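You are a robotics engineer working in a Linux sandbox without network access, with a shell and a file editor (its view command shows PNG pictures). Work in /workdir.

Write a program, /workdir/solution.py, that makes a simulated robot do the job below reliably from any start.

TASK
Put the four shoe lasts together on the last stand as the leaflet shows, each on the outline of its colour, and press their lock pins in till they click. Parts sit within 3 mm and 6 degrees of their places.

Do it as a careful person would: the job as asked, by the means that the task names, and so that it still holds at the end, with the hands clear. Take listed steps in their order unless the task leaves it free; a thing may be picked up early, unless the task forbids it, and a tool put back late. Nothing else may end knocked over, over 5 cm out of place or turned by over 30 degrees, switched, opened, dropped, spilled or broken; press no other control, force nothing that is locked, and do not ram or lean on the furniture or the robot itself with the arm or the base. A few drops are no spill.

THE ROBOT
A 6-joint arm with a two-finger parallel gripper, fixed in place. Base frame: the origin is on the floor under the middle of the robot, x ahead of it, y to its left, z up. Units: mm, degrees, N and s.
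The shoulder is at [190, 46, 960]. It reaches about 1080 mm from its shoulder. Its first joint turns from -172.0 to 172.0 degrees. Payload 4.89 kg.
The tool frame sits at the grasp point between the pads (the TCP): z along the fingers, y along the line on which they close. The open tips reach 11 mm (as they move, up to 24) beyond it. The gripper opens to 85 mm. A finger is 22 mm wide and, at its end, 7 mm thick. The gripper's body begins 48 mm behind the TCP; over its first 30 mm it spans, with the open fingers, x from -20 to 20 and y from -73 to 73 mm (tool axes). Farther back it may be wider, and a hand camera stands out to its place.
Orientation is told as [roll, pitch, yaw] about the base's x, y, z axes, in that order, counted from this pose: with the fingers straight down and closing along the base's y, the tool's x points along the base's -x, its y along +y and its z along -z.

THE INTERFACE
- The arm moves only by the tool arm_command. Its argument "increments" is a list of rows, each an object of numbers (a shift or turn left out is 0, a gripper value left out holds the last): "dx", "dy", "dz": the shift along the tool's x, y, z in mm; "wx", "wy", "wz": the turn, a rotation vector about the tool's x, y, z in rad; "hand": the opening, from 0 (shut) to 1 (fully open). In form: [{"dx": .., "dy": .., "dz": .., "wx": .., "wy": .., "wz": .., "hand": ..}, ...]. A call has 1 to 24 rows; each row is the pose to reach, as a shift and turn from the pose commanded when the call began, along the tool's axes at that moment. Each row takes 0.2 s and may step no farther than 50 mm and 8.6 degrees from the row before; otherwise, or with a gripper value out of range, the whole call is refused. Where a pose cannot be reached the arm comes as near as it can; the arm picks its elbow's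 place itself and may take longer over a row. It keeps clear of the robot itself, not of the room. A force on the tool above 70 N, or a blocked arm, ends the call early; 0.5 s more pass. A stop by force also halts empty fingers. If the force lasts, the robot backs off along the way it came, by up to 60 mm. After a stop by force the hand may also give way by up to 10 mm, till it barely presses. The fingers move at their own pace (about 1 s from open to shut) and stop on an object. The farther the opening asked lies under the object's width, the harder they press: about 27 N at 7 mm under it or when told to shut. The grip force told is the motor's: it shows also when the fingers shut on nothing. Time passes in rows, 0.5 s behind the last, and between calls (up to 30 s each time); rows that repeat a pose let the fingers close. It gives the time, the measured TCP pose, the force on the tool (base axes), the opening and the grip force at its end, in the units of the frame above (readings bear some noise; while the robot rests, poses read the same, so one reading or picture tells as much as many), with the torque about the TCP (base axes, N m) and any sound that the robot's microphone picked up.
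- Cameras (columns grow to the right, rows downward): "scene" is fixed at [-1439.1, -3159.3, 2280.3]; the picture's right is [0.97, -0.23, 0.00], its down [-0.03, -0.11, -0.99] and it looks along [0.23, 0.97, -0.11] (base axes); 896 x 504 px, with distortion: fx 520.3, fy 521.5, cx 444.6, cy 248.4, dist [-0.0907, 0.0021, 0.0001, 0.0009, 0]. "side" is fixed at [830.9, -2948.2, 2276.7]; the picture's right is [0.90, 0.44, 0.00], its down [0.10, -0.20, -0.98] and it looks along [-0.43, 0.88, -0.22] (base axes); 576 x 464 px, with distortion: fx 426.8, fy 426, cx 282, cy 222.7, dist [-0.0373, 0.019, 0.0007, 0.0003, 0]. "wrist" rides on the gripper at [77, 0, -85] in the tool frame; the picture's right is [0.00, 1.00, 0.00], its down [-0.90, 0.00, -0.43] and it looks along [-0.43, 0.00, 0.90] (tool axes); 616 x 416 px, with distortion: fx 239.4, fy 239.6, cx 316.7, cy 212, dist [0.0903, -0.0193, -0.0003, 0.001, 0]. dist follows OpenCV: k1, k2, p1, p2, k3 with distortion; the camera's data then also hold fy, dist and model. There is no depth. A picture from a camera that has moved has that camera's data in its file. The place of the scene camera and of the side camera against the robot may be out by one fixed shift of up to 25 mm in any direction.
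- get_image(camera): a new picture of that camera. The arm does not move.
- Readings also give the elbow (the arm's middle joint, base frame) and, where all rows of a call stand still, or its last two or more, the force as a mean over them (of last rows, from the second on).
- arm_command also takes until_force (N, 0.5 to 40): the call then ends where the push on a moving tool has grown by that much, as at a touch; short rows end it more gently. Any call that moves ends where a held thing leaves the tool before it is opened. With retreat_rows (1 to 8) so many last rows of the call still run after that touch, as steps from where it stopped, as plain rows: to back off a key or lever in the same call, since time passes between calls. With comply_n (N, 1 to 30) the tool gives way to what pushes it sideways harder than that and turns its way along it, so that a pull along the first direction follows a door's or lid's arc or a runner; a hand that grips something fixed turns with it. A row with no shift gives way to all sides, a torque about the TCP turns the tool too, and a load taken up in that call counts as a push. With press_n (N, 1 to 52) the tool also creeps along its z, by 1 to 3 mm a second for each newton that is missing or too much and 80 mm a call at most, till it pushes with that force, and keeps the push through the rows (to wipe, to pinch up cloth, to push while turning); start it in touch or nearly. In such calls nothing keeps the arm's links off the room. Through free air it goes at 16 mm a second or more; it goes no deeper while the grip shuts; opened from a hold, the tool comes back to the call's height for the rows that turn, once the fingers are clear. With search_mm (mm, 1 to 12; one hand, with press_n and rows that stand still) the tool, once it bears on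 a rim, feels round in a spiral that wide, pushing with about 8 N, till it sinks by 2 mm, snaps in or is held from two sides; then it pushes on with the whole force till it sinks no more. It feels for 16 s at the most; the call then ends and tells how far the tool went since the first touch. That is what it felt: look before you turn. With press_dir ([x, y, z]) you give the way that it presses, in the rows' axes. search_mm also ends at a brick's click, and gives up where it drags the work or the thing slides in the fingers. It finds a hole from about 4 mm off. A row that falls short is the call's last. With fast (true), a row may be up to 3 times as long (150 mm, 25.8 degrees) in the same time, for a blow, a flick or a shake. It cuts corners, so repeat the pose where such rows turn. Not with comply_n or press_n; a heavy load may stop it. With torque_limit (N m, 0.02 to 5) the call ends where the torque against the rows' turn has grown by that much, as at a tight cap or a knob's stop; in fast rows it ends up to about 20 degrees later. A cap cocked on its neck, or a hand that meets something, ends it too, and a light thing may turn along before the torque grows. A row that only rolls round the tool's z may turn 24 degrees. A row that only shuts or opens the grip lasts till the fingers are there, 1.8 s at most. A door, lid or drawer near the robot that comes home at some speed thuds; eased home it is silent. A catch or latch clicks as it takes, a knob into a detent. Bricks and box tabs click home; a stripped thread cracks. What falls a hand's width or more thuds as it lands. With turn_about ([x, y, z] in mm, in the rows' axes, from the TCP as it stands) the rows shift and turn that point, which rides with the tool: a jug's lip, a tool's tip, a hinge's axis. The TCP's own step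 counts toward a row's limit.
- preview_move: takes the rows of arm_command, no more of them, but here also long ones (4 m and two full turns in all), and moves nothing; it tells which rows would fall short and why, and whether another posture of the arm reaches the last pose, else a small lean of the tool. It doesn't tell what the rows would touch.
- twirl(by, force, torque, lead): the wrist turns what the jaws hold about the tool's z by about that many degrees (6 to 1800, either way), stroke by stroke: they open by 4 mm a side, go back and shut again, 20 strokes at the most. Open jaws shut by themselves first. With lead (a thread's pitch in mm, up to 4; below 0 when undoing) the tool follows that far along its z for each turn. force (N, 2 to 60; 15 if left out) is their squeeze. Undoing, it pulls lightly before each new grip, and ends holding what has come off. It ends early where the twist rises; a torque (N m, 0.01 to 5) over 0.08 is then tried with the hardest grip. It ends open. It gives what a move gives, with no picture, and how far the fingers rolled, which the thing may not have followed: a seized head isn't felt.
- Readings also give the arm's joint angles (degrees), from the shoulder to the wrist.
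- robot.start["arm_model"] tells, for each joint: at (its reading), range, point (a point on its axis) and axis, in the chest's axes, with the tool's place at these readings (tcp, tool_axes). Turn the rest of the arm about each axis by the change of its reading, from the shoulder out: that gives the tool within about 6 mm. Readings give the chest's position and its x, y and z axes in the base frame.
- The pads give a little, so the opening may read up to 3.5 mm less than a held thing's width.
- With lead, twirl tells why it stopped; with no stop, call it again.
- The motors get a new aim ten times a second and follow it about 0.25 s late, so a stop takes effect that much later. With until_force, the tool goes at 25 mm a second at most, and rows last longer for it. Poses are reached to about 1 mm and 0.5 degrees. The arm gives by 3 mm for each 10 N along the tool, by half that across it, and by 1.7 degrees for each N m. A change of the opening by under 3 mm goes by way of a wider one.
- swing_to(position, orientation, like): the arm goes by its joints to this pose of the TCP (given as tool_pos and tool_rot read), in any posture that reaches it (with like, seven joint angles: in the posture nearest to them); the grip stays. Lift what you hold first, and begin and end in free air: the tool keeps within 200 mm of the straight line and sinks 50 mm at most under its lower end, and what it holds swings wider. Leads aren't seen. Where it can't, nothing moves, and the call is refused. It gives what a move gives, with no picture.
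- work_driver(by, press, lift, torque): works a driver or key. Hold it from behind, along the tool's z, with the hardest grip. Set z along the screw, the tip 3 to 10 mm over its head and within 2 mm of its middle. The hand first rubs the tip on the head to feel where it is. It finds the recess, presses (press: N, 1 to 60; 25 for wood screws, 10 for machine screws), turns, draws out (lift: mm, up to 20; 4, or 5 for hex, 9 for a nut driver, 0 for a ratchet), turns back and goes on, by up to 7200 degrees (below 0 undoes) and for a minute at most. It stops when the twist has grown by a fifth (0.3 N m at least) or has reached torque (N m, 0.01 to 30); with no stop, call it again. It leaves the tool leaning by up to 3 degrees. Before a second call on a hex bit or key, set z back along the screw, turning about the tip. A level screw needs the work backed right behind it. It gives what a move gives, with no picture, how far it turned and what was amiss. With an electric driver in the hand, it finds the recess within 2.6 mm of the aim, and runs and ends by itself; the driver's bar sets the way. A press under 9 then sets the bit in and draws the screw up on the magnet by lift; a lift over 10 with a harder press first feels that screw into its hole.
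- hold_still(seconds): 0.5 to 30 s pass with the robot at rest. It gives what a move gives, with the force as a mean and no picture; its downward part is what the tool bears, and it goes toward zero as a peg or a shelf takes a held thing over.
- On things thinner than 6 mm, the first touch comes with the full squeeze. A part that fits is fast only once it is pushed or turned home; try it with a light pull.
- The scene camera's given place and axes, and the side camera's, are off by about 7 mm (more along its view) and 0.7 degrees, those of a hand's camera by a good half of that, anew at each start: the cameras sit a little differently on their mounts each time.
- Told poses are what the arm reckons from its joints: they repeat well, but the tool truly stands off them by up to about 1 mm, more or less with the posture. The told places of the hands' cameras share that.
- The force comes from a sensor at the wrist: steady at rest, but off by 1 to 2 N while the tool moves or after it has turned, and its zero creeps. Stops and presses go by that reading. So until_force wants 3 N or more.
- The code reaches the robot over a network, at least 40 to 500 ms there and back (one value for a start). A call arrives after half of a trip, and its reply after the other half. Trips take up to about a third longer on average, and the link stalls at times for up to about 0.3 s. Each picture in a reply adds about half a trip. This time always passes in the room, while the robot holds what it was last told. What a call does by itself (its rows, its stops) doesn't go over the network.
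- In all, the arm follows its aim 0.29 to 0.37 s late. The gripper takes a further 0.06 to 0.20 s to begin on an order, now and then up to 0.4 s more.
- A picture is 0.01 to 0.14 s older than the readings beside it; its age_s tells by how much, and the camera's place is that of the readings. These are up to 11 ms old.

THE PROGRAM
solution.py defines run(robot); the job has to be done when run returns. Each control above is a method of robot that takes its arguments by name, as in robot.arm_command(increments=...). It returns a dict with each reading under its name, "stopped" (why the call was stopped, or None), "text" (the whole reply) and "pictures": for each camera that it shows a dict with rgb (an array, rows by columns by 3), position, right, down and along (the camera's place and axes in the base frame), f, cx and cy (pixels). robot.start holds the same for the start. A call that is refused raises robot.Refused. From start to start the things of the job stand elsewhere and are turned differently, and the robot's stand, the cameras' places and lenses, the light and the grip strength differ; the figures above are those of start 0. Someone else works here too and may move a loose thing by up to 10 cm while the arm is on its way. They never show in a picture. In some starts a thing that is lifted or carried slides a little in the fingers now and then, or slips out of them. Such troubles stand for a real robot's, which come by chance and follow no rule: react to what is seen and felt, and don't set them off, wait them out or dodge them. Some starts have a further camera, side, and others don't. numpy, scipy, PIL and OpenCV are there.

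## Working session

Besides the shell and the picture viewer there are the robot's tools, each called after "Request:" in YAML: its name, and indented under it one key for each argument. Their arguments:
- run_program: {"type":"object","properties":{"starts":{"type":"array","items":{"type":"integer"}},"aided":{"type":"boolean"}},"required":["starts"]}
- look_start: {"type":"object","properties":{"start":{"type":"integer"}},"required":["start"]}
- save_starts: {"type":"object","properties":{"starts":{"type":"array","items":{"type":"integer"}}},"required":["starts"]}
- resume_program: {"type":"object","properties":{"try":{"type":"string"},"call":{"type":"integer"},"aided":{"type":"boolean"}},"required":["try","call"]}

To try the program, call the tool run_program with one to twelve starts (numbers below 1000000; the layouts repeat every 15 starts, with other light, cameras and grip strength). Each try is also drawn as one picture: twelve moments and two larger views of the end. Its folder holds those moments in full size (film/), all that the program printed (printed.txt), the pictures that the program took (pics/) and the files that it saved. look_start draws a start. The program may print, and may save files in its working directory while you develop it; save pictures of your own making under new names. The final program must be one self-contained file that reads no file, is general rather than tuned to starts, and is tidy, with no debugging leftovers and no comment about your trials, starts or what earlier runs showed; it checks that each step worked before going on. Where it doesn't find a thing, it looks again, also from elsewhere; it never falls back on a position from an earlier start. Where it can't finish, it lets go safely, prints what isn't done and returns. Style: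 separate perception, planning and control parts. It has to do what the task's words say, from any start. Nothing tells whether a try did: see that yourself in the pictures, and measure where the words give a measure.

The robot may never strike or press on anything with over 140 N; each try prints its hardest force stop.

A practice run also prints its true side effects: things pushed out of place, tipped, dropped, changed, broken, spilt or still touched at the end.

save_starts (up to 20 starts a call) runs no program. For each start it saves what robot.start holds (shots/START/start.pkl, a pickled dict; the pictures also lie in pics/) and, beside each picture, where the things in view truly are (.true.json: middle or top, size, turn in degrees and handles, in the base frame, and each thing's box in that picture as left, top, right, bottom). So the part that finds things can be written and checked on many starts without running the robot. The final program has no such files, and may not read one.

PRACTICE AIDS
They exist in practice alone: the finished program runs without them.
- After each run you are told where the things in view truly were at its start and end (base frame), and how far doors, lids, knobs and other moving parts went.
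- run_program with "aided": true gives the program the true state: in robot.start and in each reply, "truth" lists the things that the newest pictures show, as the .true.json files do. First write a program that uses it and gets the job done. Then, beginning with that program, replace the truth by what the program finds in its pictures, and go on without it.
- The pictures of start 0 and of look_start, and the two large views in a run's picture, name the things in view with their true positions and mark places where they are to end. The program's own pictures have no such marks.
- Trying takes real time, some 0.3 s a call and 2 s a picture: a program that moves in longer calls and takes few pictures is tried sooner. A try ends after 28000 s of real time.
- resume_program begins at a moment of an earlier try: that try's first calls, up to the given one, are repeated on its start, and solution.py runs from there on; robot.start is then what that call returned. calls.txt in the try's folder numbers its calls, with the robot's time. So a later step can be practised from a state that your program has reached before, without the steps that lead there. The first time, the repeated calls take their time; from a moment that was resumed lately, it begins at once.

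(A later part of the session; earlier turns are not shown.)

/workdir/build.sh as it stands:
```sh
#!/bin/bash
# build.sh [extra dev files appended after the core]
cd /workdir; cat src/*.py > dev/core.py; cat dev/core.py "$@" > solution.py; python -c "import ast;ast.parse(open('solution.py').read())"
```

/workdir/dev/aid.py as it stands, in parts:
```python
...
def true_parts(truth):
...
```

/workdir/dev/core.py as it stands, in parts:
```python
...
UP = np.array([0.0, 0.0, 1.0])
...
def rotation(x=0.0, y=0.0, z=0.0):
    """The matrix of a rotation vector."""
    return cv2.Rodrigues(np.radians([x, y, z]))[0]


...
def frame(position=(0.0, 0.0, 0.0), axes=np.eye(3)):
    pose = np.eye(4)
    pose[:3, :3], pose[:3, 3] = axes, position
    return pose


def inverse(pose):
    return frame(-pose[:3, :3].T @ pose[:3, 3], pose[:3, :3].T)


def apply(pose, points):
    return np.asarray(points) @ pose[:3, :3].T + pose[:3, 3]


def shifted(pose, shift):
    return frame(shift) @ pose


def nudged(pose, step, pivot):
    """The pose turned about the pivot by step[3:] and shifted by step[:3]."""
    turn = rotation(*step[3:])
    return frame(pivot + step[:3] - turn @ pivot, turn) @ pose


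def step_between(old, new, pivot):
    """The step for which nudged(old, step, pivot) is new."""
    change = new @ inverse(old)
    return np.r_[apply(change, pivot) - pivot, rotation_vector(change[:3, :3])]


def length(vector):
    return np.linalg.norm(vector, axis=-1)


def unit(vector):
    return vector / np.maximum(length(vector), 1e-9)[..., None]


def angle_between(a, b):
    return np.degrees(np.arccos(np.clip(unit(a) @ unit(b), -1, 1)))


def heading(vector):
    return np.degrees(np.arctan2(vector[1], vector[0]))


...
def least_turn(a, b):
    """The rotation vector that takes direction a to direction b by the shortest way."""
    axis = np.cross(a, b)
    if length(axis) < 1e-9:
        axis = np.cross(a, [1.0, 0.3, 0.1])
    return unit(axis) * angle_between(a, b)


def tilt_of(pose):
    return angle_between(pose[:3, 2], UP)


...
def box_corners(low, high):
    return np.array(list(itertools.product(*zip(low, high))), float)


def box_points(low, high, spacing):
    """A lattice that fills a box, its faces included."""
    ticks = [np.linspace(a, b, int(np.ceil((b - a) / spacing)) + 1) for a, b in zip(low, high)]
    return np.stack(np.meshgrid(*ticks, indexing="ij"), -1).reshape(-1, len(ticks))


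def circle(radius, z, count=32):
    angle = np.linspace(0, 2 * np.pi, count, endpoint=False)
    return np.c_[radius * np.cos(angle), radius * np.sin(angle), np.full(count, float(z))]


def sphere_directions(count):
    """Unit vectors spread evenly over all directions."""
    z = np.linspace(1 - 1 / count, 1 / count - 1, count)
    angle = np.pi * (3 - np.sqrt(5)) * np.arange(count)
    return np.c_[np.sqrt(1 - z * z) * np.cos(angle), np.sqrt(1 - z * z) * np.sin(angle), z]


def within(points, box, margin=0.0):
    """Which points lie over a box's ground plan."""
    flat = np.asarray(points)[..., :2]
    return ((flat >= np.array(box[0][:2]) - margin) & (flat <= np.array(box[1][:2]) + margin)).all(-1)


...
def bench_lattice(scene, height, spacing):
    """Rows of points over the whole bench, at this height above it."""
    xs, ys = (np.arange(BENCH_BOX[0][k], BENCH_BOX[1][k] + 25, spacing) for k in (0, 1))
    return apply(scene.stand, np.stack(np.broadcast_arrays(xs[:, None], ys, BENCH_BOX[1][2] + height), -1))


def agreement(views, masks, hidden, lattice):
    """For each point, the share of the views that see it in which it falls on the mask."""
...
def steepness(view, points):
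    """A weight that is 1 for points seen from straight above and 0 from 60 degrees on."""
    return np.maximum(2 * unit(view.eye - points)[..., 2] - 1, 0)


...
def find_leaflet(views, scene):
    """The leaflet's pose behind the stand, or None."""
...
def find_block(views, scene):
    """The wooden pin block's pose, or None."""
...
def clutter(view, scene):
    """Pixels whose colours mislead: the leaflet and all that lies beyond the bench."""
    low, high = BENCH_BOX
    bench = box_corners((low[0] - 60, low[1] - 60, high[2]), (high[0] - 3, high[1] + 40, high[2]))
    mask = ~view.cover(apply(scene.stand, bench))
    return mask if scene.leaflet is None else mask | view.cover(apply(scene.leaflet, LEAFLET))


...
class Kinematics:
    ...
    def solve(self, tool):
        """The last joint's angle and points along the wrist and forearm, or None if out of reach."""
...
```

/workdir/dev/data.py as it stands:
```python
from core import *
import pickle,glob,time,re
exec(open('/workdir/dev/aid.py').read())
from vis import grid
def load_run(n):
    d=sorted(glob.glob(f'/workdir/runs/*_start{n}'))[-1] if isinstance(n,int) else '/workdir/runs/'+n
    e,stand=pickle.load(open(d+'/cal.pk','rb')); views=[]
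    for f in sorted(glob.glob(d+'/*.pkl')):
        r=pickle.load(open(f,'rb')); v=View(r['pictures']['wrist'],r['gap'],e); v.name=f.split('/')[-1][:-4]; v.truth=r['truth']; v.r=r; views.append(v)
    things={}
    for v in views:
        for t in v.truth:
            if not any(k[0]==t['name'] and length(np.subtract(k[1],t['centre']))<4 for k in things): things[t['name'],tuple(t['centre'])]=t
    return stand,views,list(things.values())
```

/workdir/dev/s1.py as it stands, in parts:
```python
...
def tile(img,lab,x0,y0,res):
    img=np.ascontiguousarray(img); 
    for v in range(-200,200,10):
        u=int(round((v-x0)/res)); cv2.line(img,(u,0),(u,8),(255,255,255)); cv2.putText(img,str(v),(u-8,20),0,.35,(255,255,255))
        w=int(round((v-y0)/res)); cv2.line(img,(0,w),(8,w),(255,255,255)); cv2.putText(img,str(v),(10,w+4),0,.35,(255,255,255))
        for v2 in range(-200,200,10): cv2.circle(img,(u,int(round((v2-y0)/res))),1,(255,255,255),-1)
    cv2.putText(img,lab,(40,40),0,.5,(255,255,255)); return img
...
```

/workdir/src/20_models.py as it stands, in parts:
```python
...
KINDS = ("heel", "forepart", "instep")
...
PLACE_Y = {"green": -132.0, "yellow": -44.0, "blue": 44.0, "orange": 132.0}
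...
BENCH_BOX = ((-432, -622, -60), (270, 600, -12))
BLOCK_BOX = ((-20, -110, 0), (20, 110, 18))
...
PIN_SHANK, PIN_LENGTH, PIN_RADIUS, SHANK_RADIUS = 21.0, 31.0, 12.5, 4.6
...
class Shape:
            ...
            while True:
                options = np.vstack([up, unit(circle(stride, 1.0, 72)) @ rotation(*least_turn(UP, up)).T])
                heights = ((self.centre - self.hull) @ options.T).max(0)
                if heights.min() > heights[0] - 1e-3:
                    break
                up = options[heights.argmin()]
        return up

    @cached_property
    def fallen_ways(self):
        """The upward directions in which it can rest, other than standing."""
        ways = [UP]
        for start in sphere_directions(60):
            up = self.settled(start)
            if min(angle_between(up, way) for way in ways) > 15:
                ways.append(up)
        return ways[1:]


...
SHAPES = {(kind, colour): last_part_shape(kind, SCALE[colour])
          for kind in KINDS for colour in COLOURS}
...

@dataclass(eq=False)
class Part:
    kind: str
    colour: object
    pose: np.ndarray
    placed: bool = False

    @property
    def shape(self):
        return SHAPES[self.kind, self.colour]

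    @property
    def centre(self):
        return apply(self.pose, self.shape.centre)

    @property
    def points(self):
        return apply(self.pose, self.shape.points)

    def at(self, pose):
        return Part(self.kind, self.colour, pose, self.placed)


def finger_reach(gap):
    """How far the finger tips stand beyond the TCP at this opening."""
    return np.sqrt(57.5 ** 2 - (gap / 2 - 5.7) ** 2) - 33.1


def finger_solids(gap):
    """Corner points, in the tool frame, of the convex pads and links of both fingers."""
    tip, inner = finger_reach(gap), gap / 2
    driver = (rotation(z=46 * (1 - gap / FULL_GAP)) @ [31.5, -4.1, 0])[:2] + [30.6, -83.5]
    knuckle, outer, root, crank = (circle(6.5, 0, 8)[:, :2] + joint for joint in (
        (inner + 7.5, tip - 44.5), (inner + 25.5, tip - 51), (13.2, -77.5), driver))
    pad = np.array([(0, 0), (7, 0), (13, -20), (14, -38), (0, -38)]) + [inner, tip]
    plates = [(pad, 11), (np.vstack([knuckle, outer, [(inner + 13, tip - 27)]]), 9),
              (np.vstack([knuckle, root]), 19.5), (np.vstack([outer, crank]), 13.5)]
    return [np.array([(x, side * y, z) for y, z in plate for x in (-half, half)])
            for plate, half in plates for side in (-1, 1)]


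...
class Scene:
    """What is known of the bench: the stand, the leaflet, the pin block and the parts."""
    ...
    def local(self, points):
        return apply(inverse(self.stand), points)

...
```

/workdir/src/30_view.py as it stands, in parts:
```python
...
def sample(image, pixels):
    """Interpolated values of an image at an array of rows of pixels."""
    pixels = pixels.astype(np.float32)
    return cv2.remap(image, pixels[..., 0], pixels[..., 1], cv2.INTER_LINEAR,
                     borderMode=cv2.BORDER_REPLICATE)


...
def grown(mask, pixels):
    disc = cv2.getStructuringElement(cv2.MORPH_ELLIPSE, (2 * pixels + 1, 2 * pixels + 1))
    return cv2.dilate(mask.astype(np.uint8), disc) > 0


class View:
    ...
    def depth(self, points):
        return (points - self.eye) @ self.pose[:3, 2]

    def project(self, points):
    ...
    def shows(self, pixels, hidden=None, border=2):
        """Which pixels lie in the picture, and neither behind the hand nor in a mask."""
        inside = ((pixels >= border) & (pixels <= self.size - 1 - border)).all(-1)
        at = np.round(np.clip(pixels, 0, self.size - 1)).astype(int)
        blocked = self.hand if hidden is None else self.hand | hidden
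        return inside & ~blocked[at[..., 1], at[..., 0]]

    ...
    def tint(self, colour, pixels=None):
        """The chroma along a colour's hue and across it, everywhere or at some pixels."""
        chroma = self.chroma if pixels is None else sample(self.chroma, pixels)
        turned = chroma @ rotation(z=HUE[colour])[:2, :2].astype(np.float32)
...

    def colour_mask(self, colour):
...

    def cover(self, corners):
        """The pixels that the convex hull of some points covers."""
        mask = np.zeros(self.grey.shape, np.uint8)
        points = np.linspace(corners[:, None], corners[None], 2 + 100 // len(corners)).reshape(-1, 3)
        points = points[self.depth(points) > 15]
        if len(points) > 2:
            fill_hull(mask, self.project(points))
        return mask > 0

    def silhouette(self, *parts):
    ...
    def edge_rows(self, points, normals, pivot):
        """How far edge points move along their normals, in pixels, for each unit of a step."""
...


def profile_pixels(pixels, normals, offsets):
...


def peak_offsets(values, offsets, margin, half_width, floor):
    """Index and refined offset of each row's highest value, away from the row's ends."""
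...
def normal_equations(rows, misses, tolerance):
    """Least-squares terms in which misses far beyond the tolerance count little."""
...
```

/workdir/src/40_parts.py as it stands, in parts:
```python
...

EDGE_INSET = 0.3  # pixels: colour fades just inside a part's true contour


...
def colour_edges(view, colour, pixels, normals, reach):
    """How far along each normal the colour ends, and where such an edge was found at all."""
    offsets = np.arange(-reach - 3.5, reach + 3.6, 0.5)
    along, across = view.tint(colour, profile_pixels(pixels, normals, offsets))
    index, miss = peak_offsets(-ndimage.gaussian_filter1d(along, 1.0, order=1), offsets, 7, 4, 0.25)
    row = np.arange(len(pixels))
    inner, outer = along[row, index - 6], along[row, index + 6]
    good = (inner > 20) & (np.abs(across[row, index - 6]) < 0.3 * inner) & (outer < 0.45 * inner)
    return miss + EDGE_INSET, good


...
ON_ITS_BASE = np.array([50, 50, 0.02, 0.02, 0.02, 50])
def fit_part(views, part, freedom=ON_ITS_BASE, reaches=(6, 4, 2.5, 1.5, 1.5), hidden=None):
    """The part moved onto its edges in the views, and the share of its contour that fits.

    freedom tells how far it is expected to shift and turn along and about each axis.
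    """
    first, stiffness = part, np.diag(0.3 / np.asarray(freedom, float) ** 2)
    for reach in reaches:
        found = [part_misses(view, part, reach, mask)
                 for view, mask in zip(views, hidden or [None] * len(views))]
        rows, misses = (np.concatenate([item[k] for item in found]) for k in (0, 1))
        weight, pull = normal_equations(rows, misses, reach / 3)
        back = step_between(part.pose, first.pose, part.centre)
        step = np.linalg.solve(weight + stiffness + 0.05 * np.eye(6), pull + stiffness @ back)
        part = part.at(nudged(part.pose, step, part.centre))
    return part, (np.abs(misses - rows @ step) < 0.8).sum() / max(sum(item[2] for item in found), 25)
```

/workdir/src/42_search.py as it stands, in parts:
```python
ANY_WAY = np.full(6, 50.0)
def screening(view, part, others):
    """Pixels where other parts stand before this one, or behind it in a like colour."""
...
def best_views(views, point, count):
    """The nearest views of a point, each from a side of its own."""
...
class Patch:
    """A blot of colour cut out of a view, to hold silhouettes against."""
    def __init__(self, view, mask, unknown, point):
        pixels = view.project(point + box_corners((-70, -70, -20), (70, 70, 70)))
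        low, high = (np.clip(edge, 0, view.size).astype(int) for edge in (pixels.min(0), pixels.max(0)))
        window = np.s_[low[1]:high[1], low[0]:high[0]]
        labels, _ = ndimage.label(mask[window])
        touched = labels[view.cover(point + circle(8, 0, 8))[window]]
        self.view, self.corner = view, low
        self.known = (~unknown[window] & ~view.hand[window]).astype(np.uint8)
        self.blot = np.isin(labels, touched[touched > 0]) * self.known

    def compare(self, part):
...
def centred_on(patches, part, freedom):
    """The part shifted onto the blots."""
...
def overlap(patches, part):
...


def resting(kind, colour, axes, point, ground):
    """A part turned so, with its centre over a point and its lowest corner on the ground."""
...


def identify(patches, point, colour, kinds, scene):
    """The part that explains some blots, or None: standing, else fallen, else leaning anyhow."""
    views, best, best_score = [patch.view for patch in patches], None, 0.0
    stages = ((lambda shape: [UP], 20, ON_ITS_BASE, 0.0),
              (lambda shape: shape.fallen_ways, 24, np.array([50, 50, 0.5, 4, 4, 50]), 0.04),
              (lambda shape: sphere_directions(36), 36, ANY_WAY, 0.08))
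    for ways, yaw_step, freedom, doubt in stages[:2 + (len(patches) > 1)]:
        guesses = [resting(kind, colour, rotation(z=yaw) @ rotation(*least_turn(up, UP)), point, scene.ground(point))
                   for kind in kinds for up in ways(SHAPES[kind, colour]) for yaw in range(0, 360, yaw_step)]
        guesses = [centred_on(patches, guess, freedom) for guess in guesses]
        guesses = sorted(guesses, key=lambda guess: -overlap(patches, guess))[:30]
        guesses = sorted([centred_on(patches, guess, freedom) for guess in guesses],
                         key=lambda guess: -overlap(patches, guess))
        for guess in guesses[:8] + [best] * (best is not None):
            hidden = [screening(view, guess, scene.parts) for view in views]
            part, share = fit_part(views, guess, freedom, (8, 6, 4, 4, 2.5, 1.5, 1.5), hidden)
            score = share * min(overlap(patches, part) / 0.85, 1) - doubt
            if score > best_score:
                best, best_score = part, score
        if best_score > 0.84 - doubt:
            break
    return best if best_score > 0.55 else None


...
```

View /workdir/m.png

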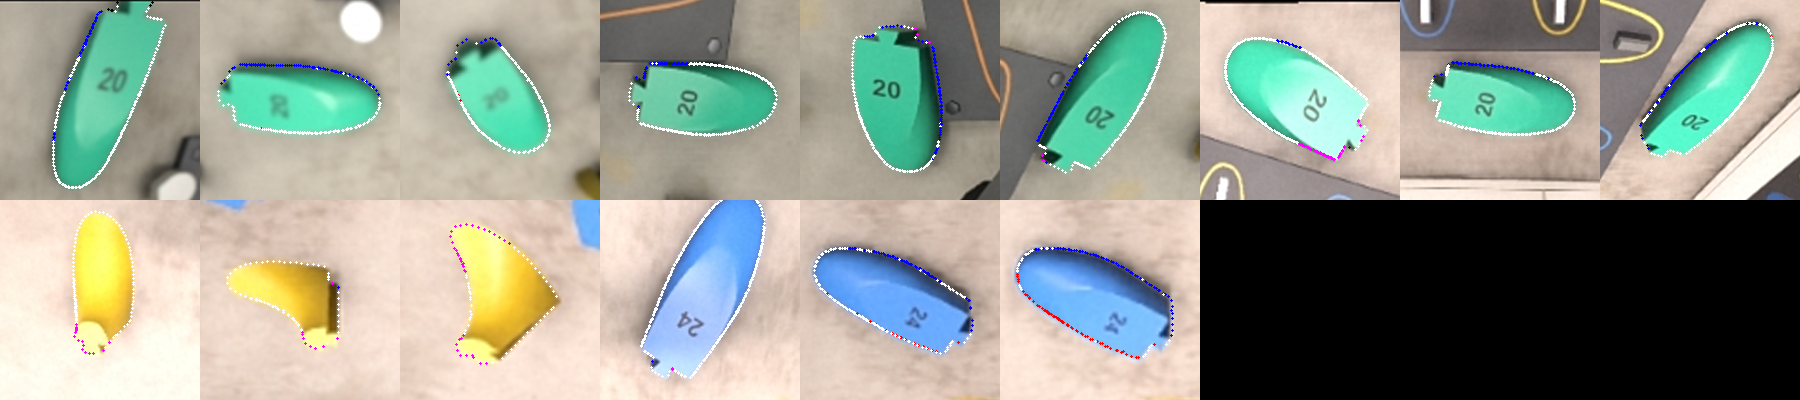

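```bash
cd /workdir && python - <<'E'
s=open('src/40_parts.py').read()
s=s.replace("(np.abs(across[row, index - 6]) < 0.3 * inner)","(np.abs(across[row, index - 6]) < 0.4 * inner)")
s=s.replace('''    return part, (np.abs(misses - rows @ step) < 0.8).sum() / max(sum(item[2] for item in found), 25)
''','''    left = misses - rows @ step
    return part, ((-SHADE_INSET < left) & (left < 0.8)).sum() / max(sum(item[2] for item in found), 25)
''')
s=s.replace('''EDGE_INSET = 0.3  # pixels: colour fades just inside a part's true contour
''','''EDGE_INSET, SHADE_INSET = 0.3, 1.6  # pixels by which colour fades inside a lit or a shaded contour
''')
open('src/40_parts.py','w').write(s)
s=open('src/42_search.py').read()
i=s.index("def identify")
s=s[:i]+'''@dataclass
class Stance:
    """A family of poses to search: its upward directions, yaw step, freedom and a handicap."""
    ways: object
    yaw_step: int
    freedom: np.ndarray
    doubt: float


STANDING = Stance(lambda shape: [UP], 20, ON_ITS_BASE, 0.0)
FALLEN = Stance(lambda shape: shape.fallen_ways, 24, np.array([50, 50, 0.3, 2, 2, 50]), 0.05)
LEANING = Stance(lambda shape: sphere_directions(36), 36, ANY_WAY, 0.12)


def identify(patches, point, colour, stance, scene, hints):
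    """The part in this stance that explains some blots best, and its score."""
    def ranked(parts):
        parts = [centred_on(patches, part, stance.freedom) for part in parts]
        return sorted(parts, key=lambda part: -overlap(patches, part))

    views = [patch.view for patch in patches]
    guesses = [resting(kind, colour, rotation(z=yaw) @ rotation(*least_turn(up, UP)), point, scene.ground(point))
               for kind in KINDS if scene.part(kind, colour) is None
               for up in stance.ways(SHAPES[kind, colour]) for yaw in range(0, 360, stance.yaw_step)]
    fits = []
    for guess in ranked(ranked(guesses)[:len(guesses) // 10 + 8])[:len(guesses) // 40 + 4] + hints:
        hidden = [screening(view, guess, scene.parts) for view in views]
        part, share = fit_part(views, guess, stance.freedom, (8, 6, 4, 4, 2.5, 1.5, 1.5), hidden)
        fits.append((part, share * min(0.55 + 0.5 * overlap(patches, part), 1) - stance.doubt))
    return max(fits, key=lambda fit: fit[1])


def stray_colour(view, scene, colour):
    """Solid blots of a colour that the scene doesn't explain, and the pixels left out."""
    blocked = clutter(view, scene) | grown(view.silhouette(*scene.parts), 2)
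    if scene.block is not None and colour in ("orange", "yellow"):
        block = grown(view.cover(apply(scene.block, box_corners(*BLOCK_BOX))), 4)
        blocked |= block & (view.tint(colour)[0] < 0.8 * view.grey)
    mask = view.colour_mask(colour) & ~blocked & ~view.hand
    line_width = int(np.ceil(2.0 * view.focus[0] / (view.eye[2] - scene.stand[2, 3])))
    return mask & grown(~grown(~mask, line_width), line_width + 2), blocked


def stray_blots(views, scene, colour):
    """Places over the bench where the views agree on stray colour, each with its patches."""
    masks, unknown = zip(*[stray_colour(view, scene, colour) for view in views])
    lattice = bench_lattice(scene, 18, 4.0)
    share = cv2.blur(agreement(views, masks, unknown, lattice), (3, 3))
    blots = []
    while share.max() > 0.45 and len(blots) < 5:
        labels, _ = ndimage.label(share > 0.7 * share.max())
        blot = labels == labels.flat[share.argmax()]
        point = lattice[blot].mean(0)
        share[grown(blot, 6)] = 0
        patches = [Patch(view, masks[views.index(view)], unknown[views.index(view)], point)
                   for view in best_views(views, point, 4)]
        patches = [patch for patch in patches if patch.area > 350][:3]
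        if patches:
            blots.append((point, patches))
    return blots


def find_coloured_parts(views, scene, colour):
    """Adds to the scene those parts of a colour that it lacks and that the views show."""
    while any(scene.part(kind, colour) is None for kind in KINDS):
        blots = stray_blots(views, scene, colour)
        fits = [[] for _ in blots]
        for stance, enough in ((STANDING, 0.8), (FALLEN, 0.77), (LEANING, 0.6)):
            for (point, patches), known in zip(blots, fits):
                if stance is not LEANING or len(patches) > 1:
                    known.append(identify(patches, point, colour, stance, scene, [part for part, _ in known]))
            best = sorted([max(known, key=lambda fit: fit[1]) for known in fits], key=lambda fit: fit[1])
            found = {part.kind: part for part, score in best if score > enough}
            if found:
                scene.parts += found.values()
                break
        else:
            return


'''
s=s.replace('''        self.blot = np.isin(labels, touched[touched > 0]) * self.known
''','''        self.blot = ndimage.binary_fill_holes(np.isin(labels, touched[touched > 0])) * self.known
        self.area = self.blot.sum() * (view.depth(point) / view.focus[0]) ** 2
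''')
open('src/42_search.py','w').write(s)
s=open('src/30_view.py').read()
s=s.replace('''    def cover(self''','''    @cached_property
    def edge_field(self):
        """Each pixel's edge as a vector of at most 1 that points along twice its normal's angle."""
        shade = np.log(cv2.GaussianBlur(self.grey, (0, 0), 0.7) + 25)
        dx, dy = (cv2.Scharr(shade, cv2.CV_32F, *order) / 32 for order in ((1, 0), (0, 1)))
        power = dx * dx + dy * dy
        floor = 0.02 ** 2 + 0.5 * cv2.GaussianBlur(power, (0, 0), 2.0)
        return np.dstack([dx * dx - dy * dy, 2 * dx * dy]) / (power + floor)[..., None]

    def cover(self''')
open('src/30_view.py','w').write(s)
E
cat > src/45_pins.py <<'E'
# ======================================================================================
# Perception: lock pins
# ======================================================================================

PIN_HEAD = np.array([0.0, 0.0, (PIN_SHANK + PIN_LENGTH) / 2])


def pin_edges(pin, eye):
    """Points on the edges of a pin that can be seen from a place, and the edges' directions."""
    sight = apply(inverse(pin.pose), eye) - PIN_HEAD
    rise = sight[2] / max(length(sight[:2]), 1e-6)
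    ring = circle(1.0, 0.0, 28)
    round_it, front = np.cross(UP, ring), ring[:, 0] > 0.1
    rims = [(PIN_RADIUS - 0.3, PIN_LENGTH - 0.3, front & (rise > -5) | (rise > 0.1)),
            (PIN_RADIUS, PIN_SHANK, front & (rise < 5) | (rise < -0.1))]
    points = [ring[shown] * radius + UP * z for radius, z, shown in rims]
    directions = [round_it[shown] for _, _, shown in rims]
    if abs(rise) < 2:
        sides = [(0, side * PIN_RADIUS, z) for z in (24, 28) for side in (-1, 1)]
        sides += [(0, side * SHANK_RADIUS, z) for side in (-1, 1)
                  for z in np.arange(1.5, PIN_SHANK - 12 * max(rise, 0.1), 3.0)]
        points += [np.reshape(sides, (-1, 3)), ring[front][::3] * SHANK_RADIUS]
        directions += [np.tile(UP, (len(sides), 1)), round_it[front][::3]]
    facing = pin.pose @ frame(axes=rotation(z=heading(sight)))
    return apply(facing, np.vstack(points)), np.vstack(directions) @ facing[:3, :3].T


def pin_outline(view, pin):
    """A pin's edge points: in space, in the picture, and their normals there."""
    points, directions = pin_edges(pin, view.eye)
    pixels = view.project(points)
    return points, pixels, unit(view.project(points + 0.05 * directions) - pixels)[:, ::-1] * [1, -1]


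def pin_scores(views, hidden, pin, shifts=np.zeros((1, 3))):
    """How well the views' edges follow a pin's, from about 0 to 1, for each shift of it."""
    total, count = 0.0, 0.0
    for view, mask in zip(views, hidden):
        _, pixels, normals = pin_outline(view, pin)
        pixels = pixels + (view.project(pin.centre + shifts) - view.project(pin.centre))[:, None]
        doubled = np.c_[normals[:, 0] ** 2 - normals[:, 1] ** 2, 2 * normals.prod(1)]
        shown = view.shows(pixels, mask)
        total = total + ((sample(view.edge_field, pixels) * doubled).sum(-1) * shown).sum(1)
        count = count + np.maximum(shown.sum(1), 0.75 * len(normals))
    return total / count


def fit_pin(views, hidden, pin, freedom, reaches=(2.0, 1.5, 1.0, 1.0)):
    """The pin moved onto the nearest sharp edges, and its score."""
    first, stiffness = pin, np.diag(0.5 / np.asarray(freedom, float) ** 2)
    for reach in reaches:
        offsets = np.arange(-reach - 1.5, reach + 1.6, 0.5)
        rows, misses = [], []
        for view, mask in zip(views, hidden):
            points, pixels, normals = pin_outline(view, pin)
            profile = profile_pixels(pixels, normals, offsets)
            slopes = np.abs(ndimage.gaussian_filter1d(sample(view.grey, profile), 1.0, order=1, mode="nearest"))
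            index, miss = peak_offsets(slopes, offsets, 3, 3, 0.5)
            sharpness = np.minimum(slopes[np.arange(len(points)), index] / 6, 1) * view.shows(profile, mask).all(1)
            rows.append(view.edge_rows(points, normals, pin.centre) * sharpness[:, None])
            misses.append(miss * sharpness)
        weight, pull = normal_equations(np.vstack(rows), np.concatenate(misses), reach / 2)
        back = step_between(pin.pose, first.pose, pin.centre)
        step = np.linalg.solve(weight + stiffness + 0.01 * np.eye(6), pull + stiffness @ back)
        pin = pin.at(nudged(pin.pose, step, pin.centre))
    return pin, pin_scores(views, hidden, pin)[0]


def pin_screening(view, scene, others):
    """Pixels whose edges are not those of a loose pin."""
    keys = [apply(scene.stand, box_corners((-35, y - 4, 0), (-15, y + 4, 8))) for y in PLACE_Y.values()]
    return grown(np.any([view.silhouette(*others), view.hand] + [view.cover(key) for key in keys], axis=0), 2)


def ring_spots(views, hidden, scene, height, count):
    """The places at a height over the bench round which the views show most of a head's rim."""
    spacing = 2.0
    lattice = bench_lattice(scene, height, spacing)
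    dx, dy = np.meshgrid(*[np.arange(-8, 9) * spacing] * 2, indexing="ij")
    band = np.exp(-0.5 * ((np.hypot(dx, dy) - PIN_RADIUS) / 1.3) ** 2)
    kernels = [band / band.sum() * wave(2 * np.arctan2(dy, dx)) for wave in (np.cos, np.sin)]
    total, weights = 0.0, 0.15
    for view, mask in zip(views, hidden):
        pixels = view.project(lattice)
        shown = view.shows(pixels, mask) & (view.depth(lattice) > 30)
        gx, gy = np.gradient(np.log(sample(cv2.GaussianBlur(view.grey, (0, 0), 0.7), pixels) + 25))
        scale = shown / (gx * gx + gy * gy + 0.03 ** 2)
        response = sum(cv2.filter2D(field * scale, -1, kernel)
                       for field, kernel in zip((gx * gx - gy * gy, 2 * gx * gy), kernels))
        weight = shown * steepness(view, lattice) * (300 / length(lattice - view.eye)) ** 2
        total, weights = total + weight * response, weights + weight
    score = total / weights
    if scene.leaflet is not None:
        score[within(apply(inverse(scene.leaflet), lattice), ((-400, -211), (98, 211)))] = 0
    peaks = (score == ndimage.maximum_filter(score, 19)) & (score > 0.12)
    peaks &= within(scene.local(lattice), BENCH_BOX)
    return list(lattice[peaks][np.argsort(-score[peaks])[:count]])


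def identify_pin(views, hidden, spot, scene, stance):
    """The pin in this stance, with its head near a spot, that fits best, and its score."""
    shape, ground = SHAPES["pin", None], scene.ground(spot)
    shifts = np.c_[box_points((-9, -9), (9, 9), 1.5), np.zeros(169)]
    if stance is STANDING:
        turns = [np.eye(3)]
    elif stance is FALLEN:
        tilts = {round(angle_between(up, UP) / 3) * 3 for up in shape.fallen_ways}
        turns = [rotation(z=yaw) @ rotation(y=tilt) for tilt in tilts for yaw in range(0, 360 if tilt < 170 else 1, 12)]
    else:
        turns = [rotation(*least_turn(UP, axis)) for axis in sphere_directions(150)]
        shifts = box_points((-8, -8, 0), (8, 8, 8), 2.0)
    guesses = []
    for axes in turns:
        pin = resting("pin", None, axes, spot + axes @ (shape.centre - PIN_HEAD), ground)
        scores = pin_scores(views, hidden, pin, shifts)
        guesses.append((pin.at(shifted(pin.pose, shifts[scores.argmax()])), scores.max()))
    guesses.sort(key=lambda guess: -guess[1])
    pin, score = max((fit_pin(views, hidden, pin, stance.freedom) for pin, _ in guesses[:6]), key=lambda fit: fit[1])
    return pin, score - stance.doubt / 3


E
./build.sh; cd dev; cat > t12.py <<'E'
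from data import *
import sys
for n in map(int,sys.argv[1:]):
    stand,views,things=load_run(n); sc=Scene(stand); T={t['name']:t for t in things}
    sc.leaflet=find_leaflet([v for v in views if 'leaflet' in v.name][:1],sc)
    close=[v for v in views if 'pin' in v.name]; views=[v for v in views if 'pin' not in v.name]
    sc.block=find_block(views,sc); tp=true_parts(things); sc.parts=[p for p in tp if p.kind!='pin']; pins=[p for p in tp if p.kind=='pin']
    t=time.time(); hid=[pin_screening(v,sc,sc.parts) for v in views]
    spots=ring_spots(views,hid,sc,30,8); t1=time.time(); out=[]
    for s in spots:
        vs=best_views(views,s,5); h=[hid[views.index(v)] for v in vs]
        if not vs: out.append('-'); continue
        f=[identify_pin(vs,h,s,sc,st) for st in (STANDING,FALLEN,LEANING)]
        d=min(length(p.centre-f[0][0].centre) for p in pins)
        out.append(('[%.1f '%d if d<20 else '(x ')+' '.join('%d'%(100*a[1]) for a in f)+' t%d'%tilt_of(f[2][0].pose))
    print(n,' '.join(out),'%.1f %.1f'%(t1-t,time.time()-t1))
E
export OMP_NUM_THREADS=1 OPENBLAS_NUM_THREADS=1; (python t10.py 45 46 47 48 49 50 51 52 | tail -n +4 | sed 's/leaflet.*err//'; python t12.py 45 46 47 48 49 50 51 52) > a.txt 2>&1 & (python t10.py 53 54 55 56 57 58 59 | tail -n +4| sed 's/leaflet.*err//'; python t12.py 53 54 55 56 57 58 59) > b.txt 2>&1; wait; cat a.txt b.txt
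```

```text
   BAD instep green [ 0.95 -2.87 -0.14 -0.    0.   -0.28]
45  [3.03 0.83] t [0.21 0.2  4.75]
46  [1.55 0.94] t [0.2  0.2  5.26]
47  [1.4 2.5] t [0.19 0.2  5.19]
48  [1.44 0.92] t [0.2  0.22 5.64]
49  [1.83 1.29] t [0.19 0.21 5.62]
50  [1.9  1.52] t [0.2  0.19 5.01]
51  [1.34 0.69] t [0.19 0.2  4.8 ]
52  [1.2  0.61] t [0.2 0.2 5.3]
45 [1.4 48 21 44 t1 [1.7 38 18 34 t3 [2.1 44 23 42 t7 [18.5 14 19 26 t143 (x 20 18 25 t43 (x 10 12 13 t128 (x 8 9 10 t54 (x 15 21 24 t51 0.8 10.2
46 [0.9 43 13 42 t1 [0.8 51 15 48 t0 [0.6 45 21 41 t6 [0.9 40 28 43 t9 (x 21 19 17 t9 (x 11 10 14 t112 (x 12 11 15 t60 (x 12 14 18 t124 0.9 11.9
47 [0.6 46 11 44 t6 [0.7 44 15 40 t6 [0.7 45 20 42 t6 [1.3 32 23 31 t16 (x 7 9 11 t124 (x 13 17 26 t40 (x 9 13 13 t62 (x 9 9 14 t45 0.9 13.0
48 [0.6 48 18 45 t2 [0.7 52 19 48 t0 [1.0 55 29 48 t6 [0.6 46 34 71 t138 (x 15 16 15 t155 (x 14 14 16 t18 (x 7 8 10 t31 (x 12 18 20 t145 0.9 9.7
49 [0.9 49 17 46 t3 [1.0 32 14 29 t6 [0.9 44 15 40 t1 [2.3 33 29 37 t5 (x 14 14 13 t142 (x 7 11 13 t119 (x 16 18 26 t47 (x 7 10 9 t169 0.9 11.1
50 [0.5 47 16 44 t0 [1.1 38 14 34 t2 [0.8 31 19 27 t34 [0.9 31 15 34 t14 (x 13 15 16 t34 (x 7 14 16 t57 (x 17 22 21 t158 (x 5 11 13 t161 0.8 12.3
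51 [0.7 43 30 38 t4 [0.7 37 15 39 t6 [0.8 48 33 60 t164 [0.4 36 16 33 t2 (x 5 10 13 t150 (x 7 12 22 t125 (x 12 14 15 t153 (x 6 10 10 t163 0.8 12.6
52 [0.8 48 18 46 t5 [0.7 36 22 32 t1 [0.6 35 17 30 t6 [0.5 39 23 36 t6 (x 16 17 16 t92 (x 21 19 27 t34 (x 9 13 15 t29 (x 15 19 25 t124 0.8 9.6
53  [0.75 0.73] t [0.21 0.2  4.85]
54  [2.54 0.93] t [0.2 0.2 5.1]
55  [1.79 1.14] t [0.19 0.19 5.21]
56  [2.8  1.55] t [0.19 0.17 5.02]
57  [1.54 1.  ] t [0.19 0.18 4.77]
58  [1.33 0.84] t [0.19 0.18 5.21]
59  [1.9  0.83] t [0.19 0.19 4.96]
53 [0.5 59 16 54 t2 [0.6 42 12 39 t1 [0.3 41 24 38 t2 [1.3 42 22 45 t7 (x 10 13 14 t149 (x 12 19 21 t124 (x 12 20 24 t122 (x 9 6 14 t50 0.8 9.8
54 [1.2 49 16 44 t3 [2.2 53 21 49 t2 [2.2 53 29 56 t15 [1.1 39 22 35 t5 (x 13 13 16 t164 (x 11 9 12 t24 (x 6 12 16 t125 (x 10 9 18 t124 0.8 11.9
55 [1.3 43 14 40 t5 [0.5 37 26 33 t1 [0.1 35 18 33 t9 [1.2 28 23 29 t15 (x 15 27 26 t93 (x 8 10 12 t138 (x 12 19 13 t174 (x 10 14 19 t41 0.8 11.4
56 [1.7 47 17 42 t9 [1.8 43 20 42 t1 [2.0 42 16 39 t1 [1.9 28 27 26 t9 (x 11 12 14 t44 (x 9 10 9 t127 (x 14 18 18 t144 (x 12 13 13 t122 0.8 12.1
57 [0.5 51 16 46 t4 [0.9 47 24 43 t2 [0.5 44 19 40 t8 [1.3 37 23 33 t7 (x 20 26 34 t34 (x 10 11 13 t144 (x 11 17 19 t123 (x 10 7 13 t42 0.8 9.5
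58 [0.9 54 17 50 t1 [0.8 40 12 39 t6 [0.7 40 21 37 t10 [0.8 35 19 34 t19 (x 13 9 13 t19 (x 15 20 18 t22 (x 10 9 9 t126 (x 13 8 22 t37 0.8 12.6
59 [1.6 38 19 32 t5 [1.1 43 12 42 t9 [1.5 42 23 38 t1 [1.1 46 39 66 t137 (x 8 11 13 t137 (x 18 16 24 t42 (x 12 19 23 t124 (x 8 12 15 t146 0.8 9.7
```

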